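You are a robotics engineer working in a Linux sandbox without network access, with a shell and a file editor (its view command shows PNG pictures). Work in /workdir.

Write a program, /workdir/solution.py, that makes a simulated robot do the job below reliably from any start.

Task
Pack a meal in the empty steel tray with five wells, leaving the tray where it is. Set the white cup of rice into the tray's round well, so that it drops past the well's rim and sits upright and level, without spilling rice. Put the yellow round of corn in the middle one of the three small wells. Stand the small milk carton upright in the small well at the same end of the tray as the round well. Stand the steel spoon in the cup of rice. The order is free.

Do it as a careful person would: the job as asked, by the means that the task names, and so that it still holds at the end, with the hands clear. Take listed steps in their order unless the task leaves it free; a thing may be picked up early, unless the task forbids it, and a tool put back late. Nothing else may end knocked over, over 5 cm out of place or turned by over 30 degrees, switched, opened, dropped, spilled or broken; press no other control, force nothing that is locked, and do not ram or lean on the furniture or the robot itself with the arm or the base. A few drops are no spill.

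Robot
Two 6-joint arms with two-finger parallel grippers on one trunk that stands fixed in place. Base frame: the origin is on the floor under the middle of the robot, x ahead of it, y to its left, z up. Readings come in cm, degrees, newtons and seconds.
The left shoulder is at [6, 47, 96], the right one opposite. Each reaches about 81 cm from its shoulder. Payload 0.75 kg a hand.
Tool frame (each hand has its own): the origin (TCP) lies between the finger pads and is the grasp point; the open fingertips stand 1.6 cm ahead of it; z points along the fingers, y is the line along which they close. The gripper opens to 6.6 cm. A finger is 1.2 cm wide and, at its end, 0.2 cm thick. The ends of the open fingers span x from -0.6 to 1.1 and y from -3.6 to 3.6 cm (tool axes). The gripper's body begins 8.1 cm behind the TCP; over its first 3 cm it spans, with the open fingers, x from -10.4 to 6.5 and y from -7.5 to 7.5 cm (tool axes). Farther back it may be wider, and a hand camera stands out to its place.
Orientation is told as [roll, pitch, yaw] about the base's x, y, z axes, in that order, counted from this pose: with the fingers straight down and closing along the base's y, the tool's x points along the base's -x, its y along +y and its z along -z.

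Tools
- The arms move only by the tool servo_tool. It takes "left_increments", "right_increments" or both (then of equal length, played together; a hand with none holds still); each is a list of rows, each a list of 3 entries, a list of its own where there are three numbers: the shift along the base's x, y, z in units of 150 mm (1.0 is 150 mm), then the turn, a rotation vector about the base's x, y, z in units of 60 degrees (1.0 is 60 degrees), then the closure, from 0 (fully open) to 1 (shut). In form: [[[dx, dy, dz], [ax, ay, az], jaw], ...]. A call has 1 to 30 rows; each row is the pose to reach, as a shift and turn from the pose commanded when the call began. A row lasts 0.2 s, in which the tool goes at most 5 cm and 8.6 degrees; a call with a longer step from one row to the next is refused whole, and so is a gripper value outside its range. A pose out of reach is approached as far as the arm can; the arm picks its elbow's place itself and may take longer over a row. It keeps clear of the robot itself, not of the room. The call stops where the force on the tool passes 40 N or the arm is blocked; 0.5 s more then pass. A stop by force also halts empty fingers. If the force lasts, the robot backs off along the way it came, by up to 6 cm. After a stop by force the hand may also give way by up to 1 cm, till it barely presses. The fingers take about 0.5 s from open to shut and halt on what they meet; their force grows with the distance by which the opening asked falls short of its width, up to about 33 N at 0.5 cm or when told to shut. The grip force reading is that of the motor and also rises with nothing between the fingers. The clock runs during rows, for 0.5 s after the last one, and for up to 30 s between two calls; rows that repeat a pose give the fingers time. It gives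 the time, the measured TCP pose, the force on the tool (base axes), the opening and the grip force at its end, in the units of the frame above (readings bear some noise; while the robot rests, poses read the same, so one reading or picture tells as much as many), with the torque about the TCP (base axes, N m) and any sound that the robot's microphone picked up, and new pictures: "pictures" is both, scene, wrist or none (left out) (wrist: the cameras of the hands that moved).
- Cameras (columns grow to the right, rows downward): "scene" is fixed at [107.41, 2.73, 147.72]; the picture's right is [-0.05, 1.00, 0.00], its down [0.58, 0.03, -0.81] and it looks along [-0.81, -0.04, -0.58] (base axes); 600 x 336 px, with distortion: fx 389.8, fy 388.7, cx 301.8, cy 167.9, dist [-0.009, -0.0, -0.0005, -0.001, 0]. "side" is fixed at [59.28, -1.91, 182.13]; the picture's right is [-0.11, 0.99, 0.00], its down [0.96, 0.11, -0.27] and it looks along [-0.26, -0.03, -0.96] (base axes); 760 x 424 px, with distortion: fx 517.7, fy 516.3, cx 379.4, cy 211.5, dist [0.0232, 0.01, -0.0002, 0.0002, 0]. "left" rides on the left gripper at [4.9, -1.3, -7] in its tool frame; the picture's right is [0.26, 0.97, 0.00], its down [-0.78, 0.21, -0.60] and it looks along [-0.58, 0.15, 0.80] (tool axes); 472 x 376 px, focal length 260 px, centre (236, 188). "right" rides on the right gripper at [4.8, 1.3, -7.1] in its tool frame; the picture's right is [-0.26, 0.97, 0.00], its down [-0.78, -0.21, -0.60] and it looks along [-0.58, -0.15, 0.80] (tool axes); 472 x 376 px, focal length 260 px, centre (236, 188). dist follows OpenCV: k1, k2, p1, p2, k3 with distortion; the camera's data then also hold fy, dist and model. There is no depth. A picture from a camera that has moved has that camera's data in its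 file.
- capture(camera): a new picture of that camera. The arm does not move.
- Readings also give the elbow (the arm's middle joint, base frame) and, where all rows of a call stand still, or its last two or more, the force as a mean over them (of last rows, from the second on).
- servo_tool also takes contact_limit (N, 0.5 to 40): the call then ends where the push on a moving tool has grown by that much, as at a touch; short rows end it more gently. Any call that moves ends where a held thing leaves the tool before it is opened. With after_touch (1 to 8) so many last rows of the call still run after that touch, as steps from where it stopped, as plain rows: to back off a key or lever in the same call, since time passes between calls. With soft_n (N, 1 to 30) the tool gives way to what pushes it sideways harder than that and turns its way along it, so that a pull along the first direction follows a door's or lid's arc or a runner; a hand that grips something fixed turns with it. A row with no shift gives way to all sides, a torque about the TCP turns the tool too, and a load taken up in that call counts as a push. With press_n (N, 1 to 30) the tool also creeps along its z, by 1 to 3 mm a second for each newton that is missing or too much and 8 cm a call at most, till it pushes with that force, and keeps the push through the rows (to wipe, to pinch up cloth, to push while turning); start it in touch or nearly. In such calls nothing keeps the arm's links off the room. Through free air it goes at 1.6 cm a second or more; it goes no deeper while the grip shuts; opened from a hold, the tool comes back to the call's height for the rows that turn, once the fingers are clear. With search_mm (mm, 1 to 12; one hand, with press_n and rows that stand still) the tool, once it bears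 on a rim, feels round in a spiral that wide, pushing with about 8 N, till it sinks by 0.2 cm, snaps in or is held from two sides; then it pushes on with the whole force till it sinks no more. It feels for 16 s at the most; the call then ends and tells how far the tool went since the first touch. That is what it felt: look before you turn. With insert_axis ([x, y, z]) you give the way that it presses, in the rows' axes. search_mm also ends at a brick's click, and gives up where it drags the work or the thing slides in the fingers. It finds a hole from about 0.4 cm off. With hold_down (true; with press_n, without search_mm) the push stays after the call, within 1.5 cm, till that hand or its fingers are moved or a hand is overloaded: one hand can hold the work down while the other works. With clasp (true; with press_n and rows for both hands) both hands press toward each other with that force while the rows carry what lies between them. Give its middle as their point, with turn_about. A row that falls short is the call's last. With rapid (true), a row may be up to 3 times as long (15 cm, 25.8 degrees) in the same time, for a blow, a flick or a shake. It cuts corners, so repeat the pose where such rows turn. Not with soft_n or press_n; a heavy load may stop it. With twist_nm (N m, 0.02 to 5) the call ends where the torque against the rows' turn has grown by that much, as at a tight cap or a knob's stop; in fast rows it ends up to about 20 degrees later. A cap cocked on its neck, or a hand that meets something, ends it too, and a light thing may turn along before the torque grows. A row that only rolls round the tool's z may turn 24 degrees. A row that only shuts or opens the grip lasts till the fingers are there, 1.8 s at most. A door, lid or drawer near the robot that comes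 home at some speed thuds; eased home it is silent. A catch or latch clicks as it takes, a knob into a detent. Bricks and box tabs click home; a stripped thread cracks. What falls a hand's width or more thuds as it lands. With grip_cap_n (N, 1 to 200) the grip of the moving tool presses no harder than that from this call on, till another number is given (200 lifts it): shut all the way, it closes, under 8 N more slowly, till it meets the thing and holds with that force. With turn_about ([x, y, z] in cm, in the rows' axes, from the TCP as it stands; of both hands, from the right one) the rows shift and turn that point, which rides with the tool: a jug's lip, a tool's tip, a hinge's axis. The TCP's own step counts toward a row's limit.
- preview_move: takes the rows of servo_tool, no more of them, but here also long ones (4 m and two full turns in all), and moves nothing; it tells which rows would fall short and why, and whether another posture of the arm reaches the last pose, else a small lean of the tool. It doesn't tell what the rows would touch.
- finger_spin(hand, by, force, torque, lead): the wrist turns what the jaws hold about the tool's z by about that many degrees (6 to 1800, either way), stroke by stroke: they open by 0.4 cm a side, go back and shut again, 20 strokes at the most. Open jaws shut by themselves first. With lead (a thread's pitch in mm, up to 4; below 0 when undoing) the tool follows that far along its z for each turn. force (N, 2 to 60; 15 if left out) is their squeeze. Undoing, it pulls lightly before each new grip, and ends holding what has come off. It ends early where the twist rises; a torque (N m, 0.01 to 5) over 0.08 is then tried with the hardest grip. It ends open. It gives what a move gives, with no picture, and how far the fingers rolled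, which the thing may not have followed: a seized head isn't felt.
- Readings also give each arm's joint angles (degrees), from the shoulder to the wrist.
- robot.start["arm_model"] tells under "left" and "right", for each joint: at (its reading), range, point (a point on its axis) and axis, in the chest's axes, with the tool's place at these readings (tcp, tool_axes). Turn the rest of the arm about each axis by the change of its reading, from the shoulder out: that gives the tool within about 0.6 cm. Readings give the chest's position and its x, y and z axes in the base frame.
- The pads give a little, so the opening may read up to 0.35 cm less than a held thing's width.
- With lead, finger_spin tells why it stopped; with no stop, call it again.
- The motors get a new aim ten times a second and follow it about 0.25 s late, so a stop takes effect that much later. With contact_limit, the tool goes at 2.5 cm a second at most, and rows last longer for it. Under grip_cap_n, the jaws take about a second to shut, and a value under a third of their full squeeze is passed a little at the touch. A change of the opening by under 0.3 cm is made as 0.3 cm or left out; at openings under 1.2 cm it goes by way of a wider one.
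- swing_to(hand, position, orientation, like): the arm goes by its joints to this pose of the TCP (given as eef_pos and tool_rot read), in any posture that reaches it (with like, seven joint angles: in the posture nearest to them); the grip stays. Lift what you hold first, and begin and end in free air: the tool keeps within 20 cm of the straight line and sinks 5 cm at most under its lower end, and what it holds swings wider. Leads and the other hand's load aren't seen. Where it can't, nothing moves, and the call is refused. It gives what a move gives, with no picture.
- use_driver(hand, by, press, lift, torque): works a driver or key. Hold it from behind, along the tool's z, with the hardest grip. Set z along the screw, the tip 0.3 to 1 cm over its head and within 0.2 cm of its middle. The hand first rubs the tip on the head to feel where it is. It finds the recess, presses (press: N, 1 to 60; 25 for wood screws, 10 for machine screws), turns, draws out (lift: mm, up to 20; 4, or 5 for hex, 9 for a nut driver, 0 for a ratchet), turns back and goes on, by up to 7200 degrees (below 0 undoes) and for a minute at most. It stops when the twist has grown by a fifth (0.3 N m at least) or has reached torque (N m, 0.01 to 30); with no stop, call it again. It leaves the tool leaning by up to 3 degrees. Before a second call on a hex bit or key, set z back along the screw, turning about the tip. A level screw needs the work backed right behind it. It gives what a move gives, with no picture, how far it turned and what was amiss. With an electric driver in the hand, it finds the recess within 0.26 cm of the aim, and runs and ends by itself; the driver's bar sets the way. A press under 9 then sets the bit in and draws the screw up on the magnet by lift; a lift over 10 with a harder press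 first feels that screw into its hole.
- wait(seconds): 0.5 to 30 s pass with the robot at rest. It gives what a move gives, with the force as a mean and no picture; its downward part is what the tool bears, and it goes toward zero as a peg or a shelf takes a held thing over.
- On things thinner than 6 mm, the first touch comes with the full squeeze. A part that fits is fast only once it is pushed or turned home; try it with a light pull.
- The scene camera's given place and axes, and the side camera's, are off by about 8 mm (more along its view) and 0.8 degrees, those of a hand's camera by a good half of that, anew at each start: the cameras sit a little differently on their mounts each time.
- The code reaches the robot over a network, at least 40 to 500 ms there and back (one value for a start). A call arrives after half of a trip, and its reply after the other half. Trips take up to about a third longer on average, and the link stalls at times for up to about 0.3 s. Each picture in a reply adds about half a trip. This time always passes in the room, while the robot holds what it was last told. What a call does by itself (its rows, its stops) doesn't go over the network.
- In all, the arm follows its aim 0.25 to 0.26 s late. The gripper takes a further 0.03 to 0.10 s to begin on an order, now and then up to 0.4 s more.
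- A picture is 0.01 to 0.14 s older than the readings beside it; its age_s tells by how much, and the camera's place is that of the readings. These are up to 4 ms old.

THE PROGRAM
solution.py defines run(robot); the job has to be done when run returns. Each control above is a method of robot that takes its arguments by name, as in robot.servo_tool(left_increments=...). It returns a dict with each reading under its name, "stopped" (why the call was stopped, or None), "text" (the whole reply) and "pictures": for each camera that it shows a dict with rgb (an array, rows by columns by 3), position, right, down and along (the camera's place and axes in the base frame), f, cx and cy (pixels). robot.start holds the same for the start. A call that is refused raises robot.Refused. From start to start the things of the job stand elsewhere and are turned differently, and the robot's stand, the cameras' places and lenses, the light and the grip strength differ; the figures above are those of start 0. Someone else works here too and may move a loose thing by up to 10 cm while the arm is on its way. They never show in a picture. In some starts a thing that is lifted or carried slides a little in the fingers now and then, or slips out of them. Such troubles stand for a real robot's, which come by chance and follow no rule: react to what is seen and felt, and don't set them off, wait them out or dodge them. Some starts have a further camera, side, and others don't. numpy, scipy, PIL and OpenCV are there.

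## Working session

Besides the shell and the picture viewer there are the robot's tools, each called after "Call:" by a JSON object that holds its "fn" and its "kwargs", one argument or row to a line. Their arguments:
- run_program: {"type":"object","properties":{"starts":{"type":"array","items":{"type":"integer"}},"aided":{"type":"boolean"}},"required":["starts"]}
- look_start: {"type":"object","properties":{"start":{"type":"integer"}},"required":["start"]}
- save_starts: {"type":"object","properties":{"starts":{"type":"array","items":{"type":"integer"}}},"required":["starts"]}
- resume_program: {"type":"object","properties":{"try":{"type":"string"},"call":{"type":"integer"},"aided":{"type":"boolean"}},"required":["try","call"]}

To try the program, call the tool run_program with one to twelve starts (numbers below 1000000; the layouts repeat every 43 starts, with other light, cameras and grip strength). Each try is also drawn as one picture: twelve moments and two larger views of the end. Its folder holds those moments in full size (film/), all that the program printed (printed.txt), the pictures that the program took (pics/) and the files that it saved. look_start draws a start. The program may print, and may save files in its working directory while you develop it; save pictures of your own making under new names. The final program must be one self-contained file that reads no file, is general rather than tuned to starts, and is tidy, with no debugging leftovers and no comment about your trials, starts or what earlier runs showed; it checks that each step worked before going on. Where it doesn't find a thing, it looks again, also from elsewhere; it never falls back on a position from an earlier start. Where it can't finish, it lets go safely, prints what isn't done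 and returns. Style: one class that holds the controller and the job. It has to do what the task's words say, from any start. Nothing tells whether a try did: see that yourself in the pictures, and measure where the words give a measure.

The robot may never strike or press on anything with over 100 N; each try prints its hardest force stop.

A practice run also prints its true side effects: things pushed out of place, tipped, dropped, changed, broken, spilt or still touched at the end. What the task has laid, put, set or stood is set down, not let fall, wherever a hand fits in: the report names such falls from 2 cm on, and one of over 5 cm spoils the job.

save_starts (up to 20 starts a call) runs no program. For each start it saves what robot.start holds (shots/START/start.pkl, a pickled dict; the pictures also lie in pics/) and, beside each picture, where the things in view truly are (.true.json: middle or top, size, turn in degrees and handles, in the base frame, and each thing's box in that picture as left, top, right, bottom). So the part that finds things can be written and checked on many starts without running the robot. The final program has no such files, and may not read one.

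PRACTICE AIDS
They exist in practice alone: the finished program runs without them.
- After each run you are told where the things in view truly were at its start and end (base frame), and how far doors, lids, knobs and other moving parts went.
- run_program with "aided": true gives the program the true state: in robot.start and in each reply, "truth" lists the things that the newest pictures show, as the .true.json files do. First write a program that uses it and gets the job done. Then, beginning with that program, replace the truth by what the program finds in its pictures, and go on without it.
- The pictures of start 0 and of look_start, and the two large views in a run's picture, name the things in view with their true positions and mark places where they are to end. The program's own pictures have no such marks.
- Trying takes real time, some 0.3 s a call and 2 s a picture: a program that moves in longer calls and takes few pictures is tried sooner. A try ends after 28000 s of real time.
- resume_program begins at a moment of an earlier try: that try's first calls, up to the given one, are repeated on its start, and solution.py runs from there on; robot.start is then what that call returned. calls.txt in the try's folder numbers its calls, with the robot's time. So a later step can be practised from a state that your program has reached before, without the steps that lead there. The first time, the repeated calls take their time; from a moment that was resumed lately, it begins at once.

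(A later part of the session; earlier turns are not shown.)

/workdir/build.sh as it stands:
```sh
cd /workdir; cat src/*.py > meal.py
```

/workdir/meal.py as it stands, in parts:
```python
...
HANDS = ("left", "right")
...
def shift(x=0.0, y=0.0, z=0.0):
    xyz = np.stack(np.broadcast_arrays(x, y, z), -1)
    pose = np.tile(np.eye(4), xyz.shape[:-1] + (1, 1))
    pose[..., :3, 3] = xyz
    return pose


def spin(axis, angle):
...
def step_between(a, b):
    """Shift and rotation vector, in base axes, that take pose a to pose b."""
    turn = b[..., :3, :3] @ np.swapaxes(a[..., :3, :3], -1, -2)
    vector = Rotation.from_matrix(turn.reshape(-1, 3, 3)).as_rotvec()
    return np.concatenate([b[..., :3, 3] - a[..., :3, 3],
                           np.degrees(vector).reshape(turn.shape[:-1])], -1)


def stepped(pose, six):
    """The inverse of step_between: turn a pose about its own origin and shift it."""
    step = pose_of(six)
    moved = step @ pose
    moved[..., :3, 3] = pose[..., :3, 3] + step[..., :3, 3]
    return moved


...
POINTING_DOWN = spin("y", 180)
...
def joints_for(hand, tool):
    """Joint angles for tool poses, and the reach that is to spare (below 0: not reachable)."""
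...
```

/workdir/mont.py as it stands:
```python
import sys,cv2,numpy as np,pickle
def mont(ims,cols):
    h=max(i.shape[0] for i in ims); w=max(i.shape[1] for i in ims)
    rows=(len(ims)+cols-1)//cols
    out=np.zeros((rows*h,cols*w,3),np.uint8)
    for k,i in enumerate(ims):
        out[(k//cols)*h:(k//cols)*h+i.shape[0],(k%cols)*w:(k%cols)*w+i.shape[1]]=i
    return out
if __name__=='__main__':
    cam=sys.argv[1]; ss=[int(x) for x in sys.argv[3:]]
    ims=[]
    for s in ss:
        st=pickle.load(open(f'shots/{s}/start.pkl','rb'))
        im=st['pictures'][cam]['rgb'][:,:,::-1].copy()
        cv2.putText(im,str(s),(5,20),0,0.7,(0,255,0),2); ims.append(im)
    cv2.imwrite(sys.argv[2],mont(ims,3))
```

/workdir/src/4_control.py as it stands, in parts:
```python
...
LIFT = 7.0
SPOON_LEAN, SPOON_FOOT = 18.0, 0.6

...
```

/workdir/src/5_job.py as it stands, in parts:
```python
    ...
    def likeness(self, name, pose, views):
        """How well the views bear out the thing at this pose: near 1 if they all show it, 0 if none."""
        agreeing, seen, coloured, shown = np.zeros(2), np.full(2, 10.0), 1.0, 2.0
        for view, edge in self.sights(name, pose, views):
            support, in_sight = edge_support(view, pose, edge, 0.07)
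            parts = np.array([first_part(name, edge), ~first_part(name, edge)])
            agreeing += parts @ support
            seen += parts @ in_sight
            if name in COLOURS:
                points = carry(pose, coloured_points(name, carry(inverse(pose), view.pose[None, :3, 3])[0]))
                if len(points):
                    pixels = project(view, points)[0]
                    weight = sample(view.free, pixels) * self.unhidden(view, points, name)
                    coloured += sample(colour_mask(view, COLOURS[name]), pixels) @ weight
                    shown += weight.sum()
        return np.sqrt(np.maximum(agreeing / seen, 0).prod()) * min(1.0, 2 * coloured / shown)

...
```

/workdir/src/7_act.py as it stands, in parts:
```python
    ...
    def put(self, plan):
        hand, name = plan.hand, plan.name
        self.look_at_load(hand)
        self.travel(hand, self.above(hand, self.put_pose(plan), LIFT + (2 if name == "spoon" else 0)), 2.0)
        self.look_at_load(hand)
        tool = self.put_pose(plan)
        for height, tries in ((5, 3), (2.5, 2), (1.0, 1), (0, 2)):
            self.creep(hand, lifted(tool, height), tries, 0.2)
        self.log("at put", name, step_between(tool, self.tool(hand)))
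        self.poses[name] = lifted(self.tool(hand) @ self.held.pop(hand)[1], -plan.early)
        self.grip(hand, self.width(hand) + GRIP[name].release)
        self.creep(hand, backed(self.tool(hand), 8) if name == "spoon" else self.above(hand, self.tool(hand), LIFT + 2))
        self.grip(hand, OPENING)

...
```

```bash
cd /workdir && cat runs/010_start0/out.txt; echo; cat runs/010_start2/out.txt
```

```text
[29 t67] found corn [56.99 24.5  86.83] y0 t0 TRUE d[0.39 0.1  0.03] y75 t0 0.61
[29 t67] found cup [ 43.96 -23.48  88.51] y-0 t0 TRUE d[0.36 0.02 0.01] y-164 t0 0.57
[29 t67] found carton [35.79 11.92 89.76] y94 t0 TRUE d[0.39 0.12 0.06] y94 t0 0.59
[29 t67] found spoon [33.19 -7.49 85.36] y-114 t0 TRUE d[0.39 0.11 0.16] y-113 t3 0.50
[29 t67] plan corn left m0.63 pick[56.85 24.25 88.89] t45 put[39.24  3.85 88.86] t45 e0.0 RELAY
[32 t100] adjust corn [57.03 24.72 86.85] y0 t0 TRUE d[0.43 0.32 0.05] y75 t0 0.47
[35 t104] adjust corn [57.   24.69 86.87] y-0 t0 TRUE d[0.4  0.29 0.07] y75 t0 0.45
[41 t112] at grip corn [ 0.16 -0.05  0.81 -0.24 -0.53 -0.06]
[42 t114] shut corn 4.84 4.40
[46 t117] load corn [57.37 24.19 94.27] y-1 t1 TRUE d[0.27 0.19 0.07] y74 t2 0.47 [ 0.08 -0.31  0.06 -0.42 -0.21 -0.02] 4.84
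[51 t127] load corn [39.25  3.98 93.71] y-31 t0 TRUE d[0.45 0.08 0.01] y43 t1 0.57 [-0.05 -0.27  0.03 -0.03  0.06 -0.29] 4.84
[57 t135] at put corn [ 0.05  0.03  0.01 -0.09 -0.19 -0.01]
[64 t144] inspect corn [39.57  3.81 86.87] y-30 t1 TRUE d[0.47 0.11 0.07] y44 t0 0.56
[64 t144] plan corn left m1.00 pick[39.44  3.71 88.97] t35 put[59.54  5.54 90.4 ] t35 e1.2 
[67 t151] adjust corn [39.5   3.81 86.87] y-30 t1 TRUE d[0.4  0.11 0.07] y44 t0 0.47
[69 t153] adjust corn [39.61  3.77 86.88] y-30 t1 TRUE d[0.51 0.07 0.08] y44 t0 0.47
[72 t158] at grip corn [-0.    0.01 -0.12  0.23  0.12  0.17]
[73 t161] shut corn 4.84 7.30
[77 t164] load corn [39.57  3.87 93.29] y-30 t3 TRUE d[ 0.47  0.07 -0.01] y44 t3 0.55 [-0.04 -0.    0.03 -1.12 -0.07 -0.12] 4.84
[81 t170] load corn [59.04  5.84 95.35] y-90 t3 TRUE d[0.44 0.04 0.15] y-16 t2 0.50 [-0.14  0.04  0.07 -0.55  1.63 -0.01] 4.84
[88 t179] at put corn [-0.   -0.01 -0.03 -0.29 -0.03  0.21]
[95 t190] inspect corn [59.46  5.45 87.19] y-90 t2 TRUE d[ 0.66 -0.15  0.09] y-15 t0 0.60
[95 t190] plan cup right m1.00 pick[ 47.84 -25.74  91.94] t25 put[54.93 -6.81 92.22] t25 e0 
[100 t203] adjust cup [ 44.02 -23.76  88.58] y-0 t0 TRUE d[ 0.42 -0.26  0.08] y-164 t0 0.57
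[103 t206] adjust cup [ 44.02 -23.7   88.62] y-0 t0 TRUE d[ 0.42 -0.2   0.12] y-164 t0 0.53
[109 t214] at grip cup [ 0.08  0.15 -0.1   0.07 -0.31  0.44]
[110 t216] shut cup 1.58 20.20
[114 t219] load cup [ 43.58 -23.64  95.62] y1 t2 TRUE d[ 0.28 -0.24  0.22] y-162 t4 0.44 [ 0.   -0.25 -0.36 -1.55 -0.86  0.01] 1.49
[118 t224] load cup [50.14 -5.13 96.08] y0 t3 TRUE d[ 0.44 -0.13  0.48] y-164 t3 0.48 [-0.1   0.31  0.16  1.76  1.26 -0.01] 1.49
[126 t234] at put cup [-0.05 -0.    1.19  0.48 -0.8   0.39]
[133 t244] inspect cup [50.94 -4.49 89.23] y0 t4 TRUE d[ 0.44 -0.19  0.33] y-176 t0 0.55
[133 t244] plan carton left m1.00 pick[35.74 12.65 93.37] t40 put[50.4   6.25 93.66] t40 e0 
[137 t258] adjust carton [35.85 11.77 89.73] y94 t0 TRUE d[ 0.45 -0.03  0.03] y94 t0 0.57
[139 t260] adjust carton [35.84 11.73 89.68] y95 t0 TRUE d[ 0.44 -0.07 -0.02] y94 t0 0.59
[145 t268] at grip carton [ 0.04 -0.07 -0.18 -0.11 -0.01  0.08]
[146 t272] shut carton 3.04 7.40
[150 t274] load carton [35.54 11.63 97.21] y93 t2 TRUE d[ 0.34 -0.07 -0.29] y94 t1 0.50 [-0.11 -0.05 -0.12 -0.34 -0.27 -1.1 ] 3.07
[154 t279] load carton [50.01  5.62 96.52] y88 t3 TRUE d[ 0.31 -0.08 -0.58] y90 t1 0.27 [-0.19 -0.04 -0.54  0.91  0.11 -3.01] 3.07
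[159 t286] at put carton [ 0.04  0.02  0.02  0.08 -0.33  0.06]
[166 t294] inspect carton [50.61  5.33 90.1 ] y89 t0 TRUE d[ 0.61 -0.07  0.  ] y90 t0 0.32
[166 t294] plan spoon left m1.00 pick[34.73 -4.06 86.54] t15 put[44.74 -4.44 96.87] t93 e0 
[169 t299] adjust spoon [33.25 -7.53 85.36] y-114 t0 TRUE d[0.45 0.07 0.16] y-113 t3 0.00
[169 t299] setback spoon the spoon is no longer where it was
cpu 47 t 299.1

[26 t61] found corn [47.84 20.28 86.82] y-0 t0 TRUE d[0.04 0.88 0.02] y162 t0 0.58
[26 t61] found cup [ 44.76 -32.96  88.53] y0 t0 TRUE d[0.66 0.74 0.03] y-169 t0 0.66
[26 t61] found carton [40.16  7.46 89.74] y160 t0 TRUE d[0.16 0.66 0.04] y158 t0 0.53
[26 t61] found spoon [ 38.35 -11.45  85.34] y-93 t0 TRUE d[0.45 0.85 0.14] y-94 t3 0.60
[26 t61] plan corn left m1.00 pick[47.8  20.43 88.93] t35 put[51.06 -1.41 90.4 ] t35 e1.2 
[29 t79] adjust corn [47.85 20.39 86.81] y-0 t0 TRUE d[0.05 0.99 0.01] y162 t0 0.49
[31 t82] adjust corn [47.82 20.36 86.74] y-0 t0 TRUE d[ 0.02  0.96 -0.06] y162 t0 0.50
[35 t88] at grip corn [ 0.08 -0.04 -0.01  0.17 -0.01  0.04]
[36 t90] shut corn 4.82 6.10
[40 t93] load corn [48.   20.62 93.69] y1 t2 TRUE d[-0.    0.92 -0.01] y163 t2 0.58 [ 0.09 -0.08  0.02 -0.62 -0.   -0.  ] 4.82
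[44 t98] load corn [50.79 -0.98 95.5 ] y3 t1 TRUE d[0.19 1.02 0.1 ] y165 t1 0.50 [ 0.07 -0.01 -0.04  0.04 -0.13  0.01] 4.82
[52 t109] at put corn [-0.05 -0.03 -0.18 -0.08 -0.05 -0.17]
[59 t120] inspect corn [51.37 -1.7  87.08] y3 t0 TRUE d[ 0.37  0.9  -0.02] y165 t0 0.58
[59 t120] plan cup right m1.00 pick[ 46.87 -36.93  91.94] t35 put[ 63.96 -13.32  92.2 ] t35 e0 
[64 t133] adjust cup [ 45.29 -32.97  88.6 ] y0 t0 TRUE d[1.19 0.73 0.1 ] y-169 t0 0.34
[67 t136] adjust cup [ 45.32 -33.02  88.65] y-0 t0 TRUE d[1.22 0.68 0.15] y-169 t0 0.41
[70 t142] at grip cup [ 0.01  0.14 -0.06 -0.41 -0.03  0.25]
[71 t143] shut cup 1.58 22.10
[75 t146] load cup [ 45.16 -32.66  96.31] y1 t4 TRUE d[0.66 0.54 0.11] y-173 t2 0.62 [-0.05 -0.09  0.07 -3.73 -2.66  0.06] 1.58
[79 t151] load cup [61.24 -9.8  95.37] y4 t1 TRUE d[ 0.64  1.   -0.13] y-170 t5 0.64 [ 0.44  0.23 -0.23  1.09 -0.58 -0.  ] 1.58
[84 t160] at put cup [-0.02 -0.    0.1  -0.11 -0.07 -0.04]
[91 t171] inspect cup [61.08 -9.46 89.01] y3 t0 TRUE d[0.18 0.94 0.11] y-170 t0 0.56
[91 t171] plan carton right m1.00 pick[40.1   7.31 93.8 ] t35 put[ 51.74 -10.93  94.1 ] t35 e0 
[95 t181] adjust carton [40.19  7.67 89.69] y159 t0 TRUE d[ 0.19  0.87 -0.01] y158 t0 0.52
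[98 t185] adjust carton [40.19  7.66 89.62] y158 t0 TRUE d[ 0.19  0.86 -0.08] y158 t0 0.55
[101 t190] at grip carton [ 0.05 -0.    0.01  0.29  0.04 -0.34]
[102 t193] shut carton 3.89 3.90
[106 t196] load carton [40.08  7.98 97.12] y162 t2 TRUE d[ 0.18  1.08 -0.18] y159 t1 0.54 [-0.13  0.2  -0.05  1.07  1.6   2.42] 3.89
[110 t202] load carton [ 50.79 -10.06  96.12] y-171 t15 TRUE d[-0.21  2.14 -0.08] y-176 t2 0.49 [ -0.49  -0.21   0.15 -14.68  -0.86   5.09] 3.89
[118 t212] at put carton [-0.02  0.    0.52  0.34 -0.47 -0.13]
[125 t223] inspect carton [ 52.02 -10.99  90.24] y-177 t3 TRUE d[0.62 0.81 0.14] y-177 t0 0.47
[125 t223] plan spoon right m1.00 pick[38.57 -7.33 86.58] t0 put[61.83 -5.2  97.56] t72 e0 
[129 t236] adjust spoon [ 38.24 -11.61  85.35] y-93 t0 TRUE d[0.34 0.69 0.15] y-94 t3 0.61
[131 t238] adjust spoon [ 38.22 -11.58  85.37] y-93 t0 TRUE d[0.32 0.72 0.17] y-94 t3 0.64
[137 t246] at grip spoon [ 0.05 -0.05 -0.06  0.31 -0.32 -0.02]
[138 t247] shut spoon 1.09 22.00
[142 t250] load spoon [ 37.93 -11.7   91.33] y-92 t6 TRUE d[ 0.23  1.   -0.07] y-93 t5 0.66 [-0.04  0.21 -0.14 -2.39  0.59  0.9 ] 1.09
[147 t260] load spoon [ 60.58  -5.49 102.  ] y-99 t68 TRUE d[0.08 1.21 0.1 ] y-101 t68 0.63 [-0.03  0.37 -0.28 -2.2  -0.4  -0.71] 1.09
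[155 t271] at put spoon [-0.02  0.1  -0.48 -0.14  0.27  0.09]
[162 t280] inspect spoon [62.32 -4.67 93.06] y-66 t83 TRUE d[0.52 1.33 0.16] y-106 t61 0.21
cpu 32 t 286.8
```

View /workdir/runs/010_start2/film.png

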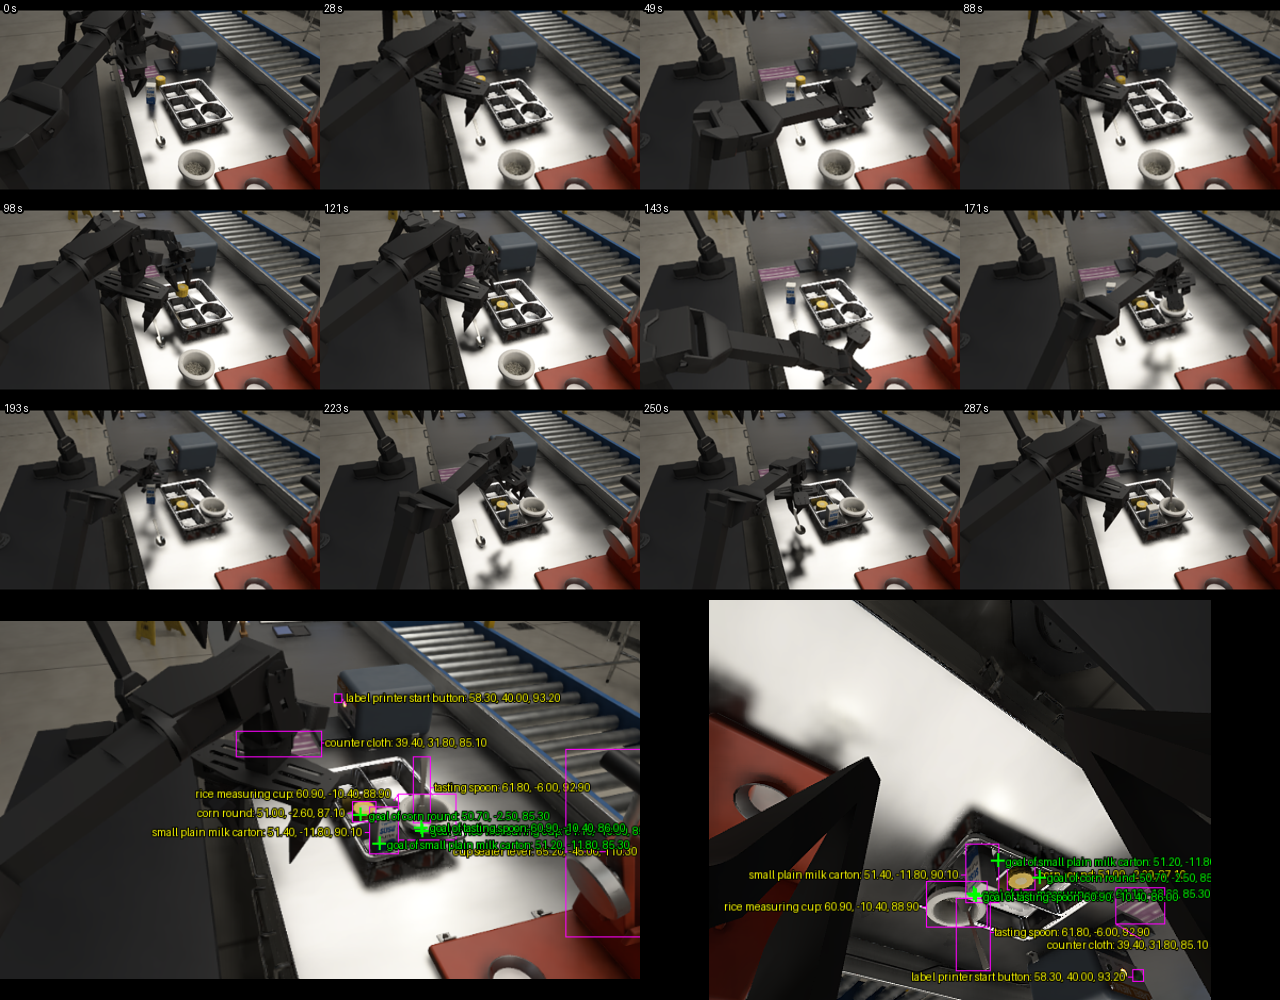

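```bash
cd /workdir && cat > calls.py <<'E'
import sys,pickle,numpy as np
np.set_printoptions(precision=2,suppress=True,linewidth=200)
log=pickle.load(open(sys.argv[1]+'/log.pkl','rb')); a,b=int(sys.argv[2]),int(sys.argv[3])
for k in range(a,min(b+1,len(log))):
    n,kw,r=log[k]
    if n=='capture':
        tr={t['name'][:8]:(t.get('centre'),t.get('yaw'),t.get('tilt')) for t in r.get('truth') or [] if len(sys.argv)>4 and sys.argv[4] in t['name'] and 'centre' in t}
        print(k,'capture',kw['camera'],tr); continue
    hs=[h for h in('left','right') if f'{h}_increments' in kw]
    for h in hs:
        rows=kw[f'{h}_increments']; e=rows[-1]
        print(k,h[0],len(rows),'cmd',np.array(e[0])*15,np.array(e[1])*60,round(e[2],2),'->',np.array(r[h+'_eef_pos']),np.array(r[h+'_tool_rot']),'F',np.array(r[h+'_force']),'w',r[h+'_grip_width'],r[h+'_grasp_force'],r['stopped'] or '',{k:v for k,v in r.items() if 'sound' in k} or '')
E
python calls.py runs/010_start0 110 130 cup; ls runs/010_start0/pics | tail -12; python - <<'E'
import pickle
log=pickle.load(open('/workdir/runs/010_start0/log.pkl','rb'))
print(log[126][2]['text']); print(log[126][2].keys())
E
```

```text
110 r 3 cmd [0. 0. 0.] [0. 0. 0.] 1.0 -> [ 47.17 -25.72  91.37] [ -1.5 -22.3  65.8] F [4.4 1.7 3.5] w 1.58 20.2  
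111 r 10 cmd [0. 0. 9.] [0. 0. 0.] 1.0 -> [ 47.14 -25.63  98.51] [  0.2 -20.5  65.6] F [  0.6   1.2 -10.1] w 1.49 33.6  
112 capture right {'rice mea': ([43.3, -23.4, 95.4], -162.0, 3), 'cup seal': ([48.7, -59.5, 89.0], None, None)}
113 capture scene {'rice mea': ([43.3, -23.4, 95.4], -162.0, 3), 'cup seal': ([48.7, -59.5, 89.0], None, None)}
114 capture side {'rice mea': ([43.3, -23.4, 95.4], -162.0, 4), 'cup seal': ([48.7, -59.5, 89.0], None, None)}
115 r 16 cmd [ 6.37 18.3  -1.73] [ 1.32  1.17 -2.01] 1.0 -> [53.64 -7.47 98.62] [  0.  -22.7  63.2] F [-3.9 -3.4  2.1] w 1.49 32.8  
116 capture right {'rice mea': ([49.7, -5.0, 95.7], -164.0, 3), 'cup seal': ([65.2, -45.0, 110.3], None, None)}
117 capture scene {'rice mea': ([49.7, -5.0, 95.7], -164.0, 3), 'cup seal': ([65.2, -45.0, 110.3], None, None)}
118 capture side {'rice mea': ([49.7, -5.0, 95.6], -164.0, 3), 'cup seal': ([65.2, -45.0, 110.3], None, None)}
119 r 5 cmd [ 0.76  0.69 -2.02] [-2.03 -2.54 -0.47] 1.0 -> [54.38 -6.94 96.35] [ -3.  -21.5  63.9] F [-11.4  -9.6  -2.1] w 1.49 33.3  
120 r 2 cmd [0.02 0.16 0.3 ] [ 0.33 -0.72  0.1 ] 1.0 -> [54.51 -6.74 96.33] [ -3.8 -21.9  64.3] F [ 2.  -0.2  2.8] w 1.49 32.9  
121 r 2 cmd [-0.12 -0.03  0.32] [0.31 0.12 0.05] 1.0 -> [54.34 -6.84 95.21] [ -3.4 -21.3  64. ] F [15.7 12.   1.4] w 1.49 32.7  
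122 r 2 cmd [ 0.04  0.08 -1.05] [ 0.69 -0.51  0.29] 1.0 -> [54.21 -6.73 93.55] [ -3.1 -21.5  64.3] F [24.9 18.8  1.1] w 1.49 33.5  
123 r 2 cmd [ 0.14 -0.01  0.61] [ 0.39 -0.64  0.09] 1.0 -> [54.25 -6.67 93.69] [ -3.1 -21.7  64.4] F [-2.  -1.  -8.6] w 1.49 32.8  
124 r 2 cmd [ 0.1  -0.07 -1.04] [ 0.21 -0.54 -0.02] 1.0 -> [54.32 -6.7  92.7 ] [ -3.6 -22.3  64.8] F [26.3 21.1  0.2] w 1.49 33.1  
125 r 2 cmd [ 0.01 -0.02 -1.05] [-0.11  0.17 -0.03] 1.0 -> [54.2  -6.73 92.37] [ -3.6 -22.9  64.6] F [24.  18.7  1.6] w 1.46 32.9  
126 r 2 cmd [ 0.12  0.02 -0.73] [-0.63  0.43  0.29] 1.0 -> [54.28 -6.71 92.83] [ -4.  -22.9  65.4] F [-16.4 -11.1  -5.9] w 1.49 32.7  
127 r 3 cmd [0. 0. 0.] [0. 0. 0.] 0.53 -> [54.32 -6.73 92.86] [ -4.  -23.   65.2] F [-5.8 -3.5 -2. ] w 3.07 0.0  
128 r 10 cmd [-1.44 -1.06  9.  ] [0. 0. 0.] 0.53 -> [ 53.49  -7.33 100.07] [ -3.1 -21.4  65. ] F [ 3.6  4.2 -6.3] w 3.07 0.1  
129 r 3 cmd [0. 0. 0.] [0. 0. 0.] 0.0 -> [ 53.54  -7.29 100.29] [ -3.2 -21.6  65. ] F [ 1.3  1.2 -7.5] w 6.57 0.1  
130 r 22 cmd [-6.47  1.91  0.45] [-61.64 -26.69 106.62] 0.0 -> [ 47.    -5.54 101.18] [   8.1   28.8 -175.1] F [19.4 26.2  6.6] w 6.57 0.0  
191_scene.json
191_scene.png
192_side.json
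192_side.png
195_left.json
195_left.png
196_scene.json
196_scene.png
197_side.json
197_side.png
198_left.json
198_left.png
t: 233.6
left_eef_pos: [26.91, 33.46, 114.2]
left_tool_rot: [0.2, 1.8, -52.5]
left_force: [1.7, -2.6, 0.9]
left_ft_torque: [-0.02, 0.0, 0.03]
left_grip_width: 6.6
left_grasp_force: 0.0
left_joint angles: [33.5, -17.8, 0.0, 92.7, -0.8, 106.7, -19.3]
left_elbow: [3.09, 48.91, 126.41]
right_eef_pos: [54.28, -6.71, 92.83]
right_tool_rot: [-4.0, -22.9, 65.4]
right_force: [-16.4, -11.1, -5.9]
right_ft_torque: [0.26, -0.3, -0.07]
right_grip_width: 1.49
right_grasp_force: 32.7
right_joint angles: [37.7, 44.9, 0.0, 48.7, 7.5, 64.4, -28.9]
right_elbow: [26.1, -31.51, 112.99]
right joints allow a turn about the tool's z of: [200.0, -140.0]
chest position: [-0.01, -0.01, 96.01]
chest axes: [[1.0, 0.0, 0.0], [0.0, 1.0, 0.0], [0.0, 0.0, 1.0]]
dict_keys(['stopped', 'text', 't', 'left_eef_pos', 'left_tool_rot', 'left_force', 'left_ft_torque', 'left_grip_width', 'left_grasp_force', 'left_joint angles', 'left_elbow', 'right_eef_pos', 'right_tool_rot', 'right_force', 'right_ft_torque', 'right_grip_width', 'right_grasp_force', 'right_joint angles', 'right_elbow', "right joints allow a turn about the tool's z of", 'chest position', 'chest axes', 'truth', 'pictures'])
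```

```bash
cd /workdir && cat > t20.py <<'E'
from dv import *
import sys
log=pickle.load(open(sys.argv[1]+'/log.pkl','rb')); a,b=int(sys.argv[2]),int(sys.argv[3])
def rp(r,h):
    roll,pitch,yaw=r[f'{h}_tool_rot']; return shift(*r[f'{h}_eef_pos'])@spin('z',yaw)@spin('y',pitch)@spin('x',roll)@POINTING_DOWN
aim={h:rp(log[0][2],h) for h in HANDS}; t0=0
for k,(n,kw,r) in enumerate(log):
    if n!='servo_tool': continue
    for h in HANDS:
        if f'{h}_increments' in kw:
            e=kw[f'{h}_increments'][-1]; aim[h]=stepped(aim[h],np.r_[np.array(e[0])*15,np.array(e[1])*60])
            q=np.delete(r[f'{h}_joint angles'],2); qa=joints_for(h,aim[h])[0]; qm=joints_for(h,rp(r,h))[0]
            if a<=k<=b: print(k,h[0],len(kw[f'{h}_increments']),'t%.1f'%(r['t']-t0),'lead',step_between(rp(r,h),aim[h])[:3],'q',q,'dq',(qa-qm).round(1),'F',r[h+'_force'], [l for l in r['text'].split('\n') if not any(l.startswith(p) for p in ('t:','left','right','chest'))])
    t0=r['t']
E
python t20.py runs/010_start0 96 130
```

```text
96 l 25 t7.3 lead [-0.16  0.19 -0.22] q [ 33.8 -16.7  89.8  -0.7 108.2 -18.8] dq [ 0.8 -0.9  1.2 -1.3 -0.8  0.4] F [8.2, -7.3, 7.7] []
97 l 2 t1.0 lead [-0.07 -0.07 -0.19] q [ 33.5 -17.4  92.4  -0.7 106.8 -19.2] dq [ 1.1 -0.7  1.  -1.2 -1.2  0.6] F [9.0, -5.4, 8.4] []
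98 r 3 t1.2 lead [ 0.06  0.31 -0.33] q [ 33.5 -18.1  93.2  -2.2 106.7 -19.2] dq [ 1.4  0.   0.7 -1.1 -1.   1.3] F [0.5, -0.4, -0.2] []
99 r 11 t2.9 lead [ 0.33  0.03 -0.51] q [ 17.    3.6  98.3  17.2  63.7 -53.4] dq [ 0.4  0.2  0.7 -1.  -2.   0.7] F [1.9, 1.6, 6.4] []
101 r 8 t2.6 lead [ 0.1   0.18 -0.6 ] q [ 19.3  10.2 100.7  17.4  53.5 -53.7] dq [ 0.8  0.2  0.9 -1.2 -2.2  1.1] F [1.3, -1.0, 5.9] []
102 r 2 t1.0 lead [ 0.06  0.24 -0.41] q [ 19.7  10.2 101.2  17.7  53.1 -53.9] dq [ 0.8  0.   0.8 -1.1 -2.   0.7] F [3.8, 0.7, 5.5] []
104 r 3 t1.8 lead [ 0.16  0.19 -0.36] q [ 19.9  10.2 101.2  17.5  53.1 -54. ] dq [ 0.7  0.   0.7 -1.  -2.   0.7] F [-3.3, -1.7, 1.4] []
105 r 5 t1.6 lead [ 0.18  0.37 -0.6 ] q [ 20.3  11.9 101.7  18.   50.3 -54.4] dq [ 0.8  0.6  0.5 -0.9 -2.   0.7] F [0.8, -0.1, 5.8] []
106 r 2 t1.0 lead [ 0.22  0.42 -0.45] q [ 20.4  12.5 101.7  18.4  50.2 -54.8] dq [ 0.8  0.5  0.3 -0.9 -1.9  0.9] F [-8.3, -3.7, 1.7] []
107 r 5 t1.6 lead [ 0.34  0.4  -0.3 ] q [ 21.3  15.  101.6  18.9  47.9 -54.9] dq [ 0.8  0.3  0.3 -0.9 -2.2  0.9] F [-5.8, -3.6, 3.0] []
108 r 2 t1.0 lead [ 0.18  0.3  -0.22] q [ 21.4  15.1 101.6  19.   47.  -55. ] dq [ 0.7  0.1  0.4 -0.8 -1.8  0.8] F [1.1, 0.3, 4.4] []
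109 r 2 t1.1 lead [ 0.1   0.15 -0.11] q [ 21.4  15.1 101.7  19.3  47.2 -55.8] dq [ 0.6 -0.1  0.4 -1.  -1.5  1.4] F [4.1, 2.9, 1.5] []
110 r 3 t2.0 lead [ 0.24  0.25 -0.03] q [ 21.2  15.1 101.8  19.6  47.5 -55.6] dq [ 0.7 -0.1  0.3 -1.3 -1.8  1.3] F [4.4, 1.7, 3.5] []
111 r 10 t2.6 lead [0.27 0.16 1.83] q [ 21.4  11.7  91.6  16.1  62.7 -50. ] dq [ 0.6 -2.3  0.2 -1.2 -1.8  1.3] F [0.6, 1.2, -10.1] []
115 r 16 t4.9 lead [ 0.14  0.31 -0.01] q [ 36.5  44.2  38.8  10.2  76.9 -27.3] dq [ 0.6 -0.2  0.4 -1.3 -1.3  0.6] F [-3.9, -3.4, 2.1] []
119 r 5 t2.6 lead [0.16 0.47 0.24] q [ 37.5  46.5  38.5   6.8  74.4 -26.5] dq [ 0.7 -0.4  0.6 -1.5 -1.9  0.8] F [-11.4, -9.6, -2.1] []
120 r 2 t1.0 lead [0.05 0.43 0.55] q [ 37.7  46.5  38.7   6.4  73.5 -26.5] dq [ 0.7 -0.8  0.9 -1.2 -1.8  0.8] F [2.0, -0.2, 2.8] []
121 r 2 t1.0 lead [0.1  0.51 1.99] q [ 37.8  46.4  41.    6.5  72.1 -26.5] dq [ 0.6 -1.1 -1.1 -0.9 -0.3  0.7] F [15.7, 12.0, 1.4] []
122 r 2 t1.1 lead [0.27 0.48 2.61] q [ 37.8  46.2  44.6   7.1  68.7 -27.4] dq [ 0.5 -1.8 -0.9 -1.  -0.6  0.8] F [24.9, 18.8, 1.1] []
123 r 2 t1.0 lead [0.38 0.41 3.08] q [ 37.8  46.2  44.3   7.1  68.8 -27.4] dq [ 0.4 -2.2 -0.9 -1.1 -0.8  0.7] F [-2.0, -1.0, -8.6] []
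124 r 2 t1.0 lead [0.41 0.36 3.03] q [ 37.7  45.7  47.2   7.3  65.7 -28.2] dq [ 0.4 -2.2 -0.8 -1.3 -0.7  1. ] F [26.3, 21.1, 0.2] []
125 r 2 t1.0 lead [0.54 0.37 2.31] q [ 37.7  44.8  49.6   7.7  63.6 -28.3] dq [ 0.4 -1.2 -1.6 -1.5 -0.2  0.9] F [24.0, 18.7, 1.6] []
126 r 2 t1.0 lead [0.59 0.37 1.12] q [ 37.7  44.9  48.7   7.5  64.4 -28.9] dq [ 0.4 -0.  -1.6 -1.5 -0.5  1.3] F [-16.4, -11.1, -5.9] []
127 r 3 t1.5 lead [0.55 0.39 1.09] q [ 37.6  44.9  48.7   7.6  64.3 -28.8] dq [ 0.4  0.  -1.7 -1.5 -0.3  1.1] F [-5.8, -3.5, -2.0] []
128 r 10 t2.6 lead [-0.07 -0.07  2.88] q [ 37.7  44.9  34.3   6.9  80.3 -26.7] dq [ 0.4 -3.6  2.  -1.4 -2.1  0.7] F [3.6, 4.2, -6.3] []
129 r 3 t1.4 lead [-0.12 -0.11  2.66] q [ 37.7  44.9  34.    6.9  80.4 -26.7] dq [ 0.4 -3.8  2.6 -1.4 -2.4  0.6] F [1.3, 1.2, -7.5] []
130 r 22 t5.2 lead [-0.05  0.05  2.22] q [  54.3   39.5   44.5  -27.2   83.5 -128.5] dq [ 0.1 -3.6  2.9 -0.3 -3.3  0.8] F [19.4, 26.2, 6.6] []
```

```bash
cd /workdir && cat > cap.py <<'E'
"""cap.py run out cols scale calls... : montage of the pictures of these calls"""
import sys,pickle,cv2
from mont import mont
log=pickle.load(open(sys.argv[1]+'/log.pkl','rb')); out,cols,sc=sys.argv[2],int(sys.argv[3]),float(sys.argv[4]); ims=[]
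for a in sys.argv[5:]:
    ks=range(int(a.split('-')[0]),int(a.split('-')[-1])+1)
    for k in ks:
        for n,p in log[k][2]['pictures'].items():
            im=cv2.imdecode(p['rgb'],1)[:,:,::-1].copy()
            if sc!=1: im=cv2.resize(im,None,fx=sc,fy=sc,interpolation=cv2.INTER_CUBIC if sc>1 else cv2.INTER_AREA)
            cv2.putText(im,f'{k} {n}',(5,15),0,0.5,(0,255,0),1); ims.append(im)
cv2.imwrite(out,mont(ims,cols))
E
python cap.py runs/010_start0 v/a.png 3 1 169 152 116 79 137 139; python cap.py runs/010_start2 v/b.png 3 1 129 131 140 145 160 108
```

```text
(no output)
```

View /workdir/v/a.png

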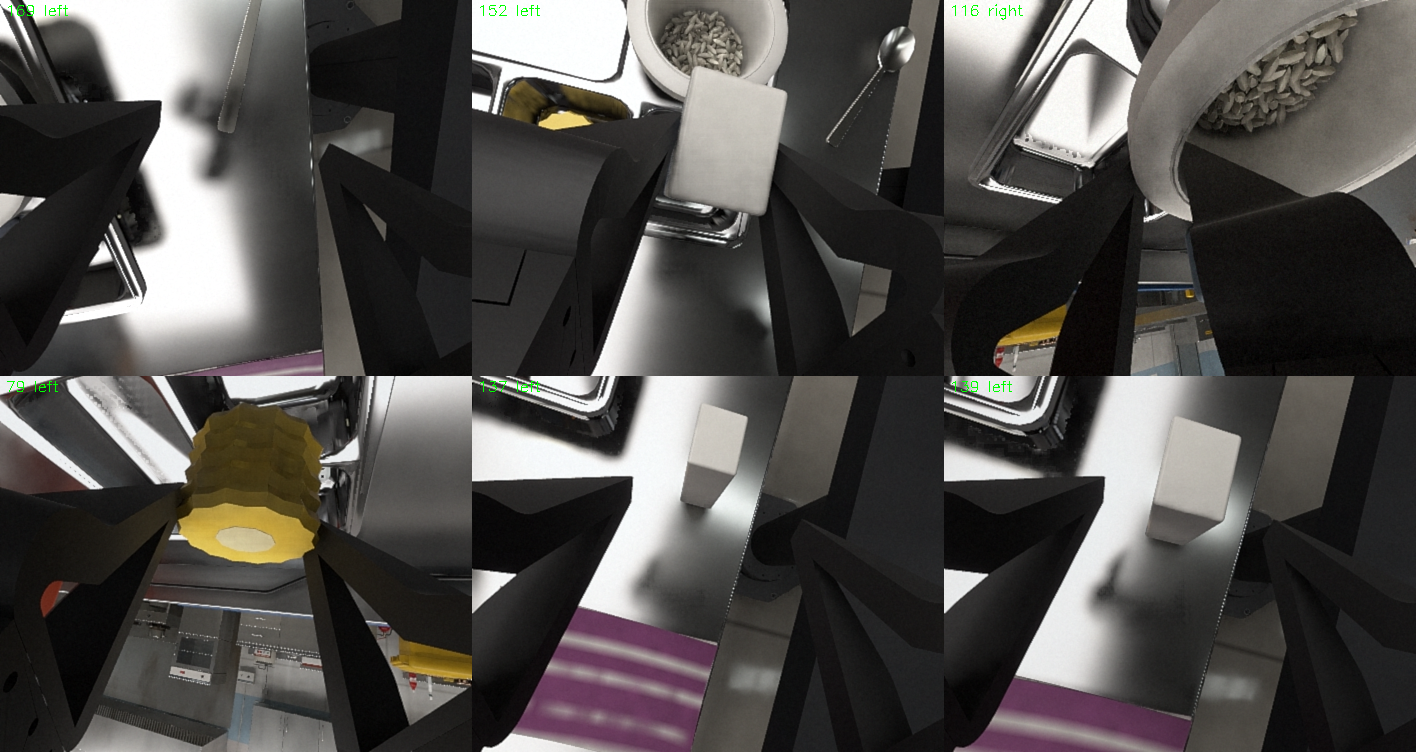

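View /workdir/v/b.png

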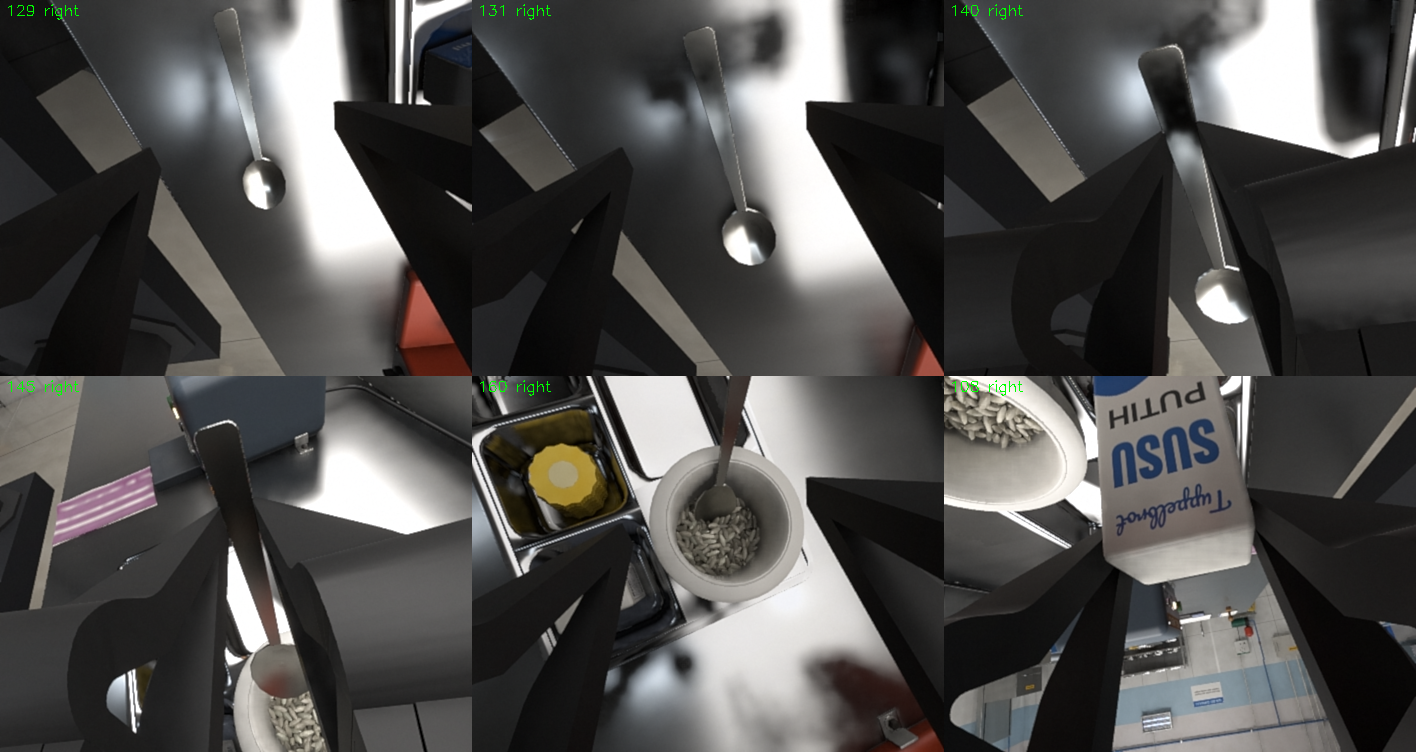

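```bash
cd /workdir && python - <<'E'
import pickle
log=pickle.load(open('/workdir/runs/010_start0/log.pkl','rb'))
for k in range(108,130):
    print(k,log[k][0],[(t.get('centre'),t.get('tilt')) for t in log[k][2].get('truth') or [] if t['name'].startswith('rice')], len(log[k][2].get('truth') or []))
E
python - <<'E'
import re
p='/workdir/src/5_job.py'; s=open(p).read()
s=s.replace("agreeing, seen, coloured, shown = np.zeros(2), np.full(2, 10.0), 1.0, 2.0","agreeing, seen, coloured, shown = np.zeros(2), np.zeros(2), 1.0, 2.0")
s=s.replace("""        return np.sqrt(np.maximum(agreeing / seen, 0).prod()) * min(1.0, 2 * coloured / shown)""",
"""        weight = seen / (seen + 20) + 1e-6
        share = np.maximum(agreeing / (seen + 10), 0.01)
        return (share ** (weight / weight.sum())).prod() * min(1.0, 0.75 + weight.min()) * min(1.0, 2 * coloured / shown)""")
open(p,'w').write(s)
p='/workdir/src/4_control.py'; s=open(p).read()
s=s.replace("SPOON_LEAN, SPOON_FOOT = 18.0, 0.6","SPOON_LEAN, SPOON_FOOT = 24.0, 0.7")
open(p,'w').write(s)
p='/workdir/src/7_act.py'; s=open(p).read()
s=s.replace("(1.0, 1), (0, 2))","(1.0, 1), (0, 3))")
open(p,'w').write(s)
E
sh build.sh
```

```text
108 servo_tool [([43.6, -23.5, 88.5], 0)] 12
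109 servo_tool [([43.6, -23.5, 88.5], 0)] 12
110 servo_tool [([43.4, -23.4, 88.5], 0)] 12
111 servo_tool [([43.3, -23.4, 95.4], 3)] 12
112 capture [([43.3, -23.4, 95.4], 3)] 12
113 capture [([43.3, -23.4, 95.4], 3)] 12
114 capture [([43.3, -23.4, 95.4], 4)] 12
115 servo_tool [([49.7, -5.0, 95.7], 3)] 11
116 capture [([49.7, -5.0, 95.7], 3)] 11
117 capture [([49.7, -5.0, 95.7], 3)] 11
118 capture [([49.7, -5.0, 95.6], 3)] 11
119 servo_tool [([50.6, -4.6, 93.1], 5)] 11
120 servo_tool [([50.8, -4.4, 93.0], 6)] 11
121 servo_tool [([50.6, -4.5, 91.9], 6)] 11
122 servo_tool [([50.5, -4.4, 90.3], 6)] 11
123 servo_tool [([50.5, -4.4, 90.5], 6)] 11
124 servo_tool [([50.7, -4.4, 89.4], 6)] 11
125 servo_tool [([50.6, -4.4, 89.1], 6)] 11
126 servo_tool [([50.7, -4.4, 89.5], 7)] 11
127 servo_tool [([50.5, -4.3, 88.9], 0)] 11
128 servo_tool [([50.5, -4.3, 88.9], 0)] 11
129 servo_tool [([50.5, -4.3, 88.9], 0)] 11
```

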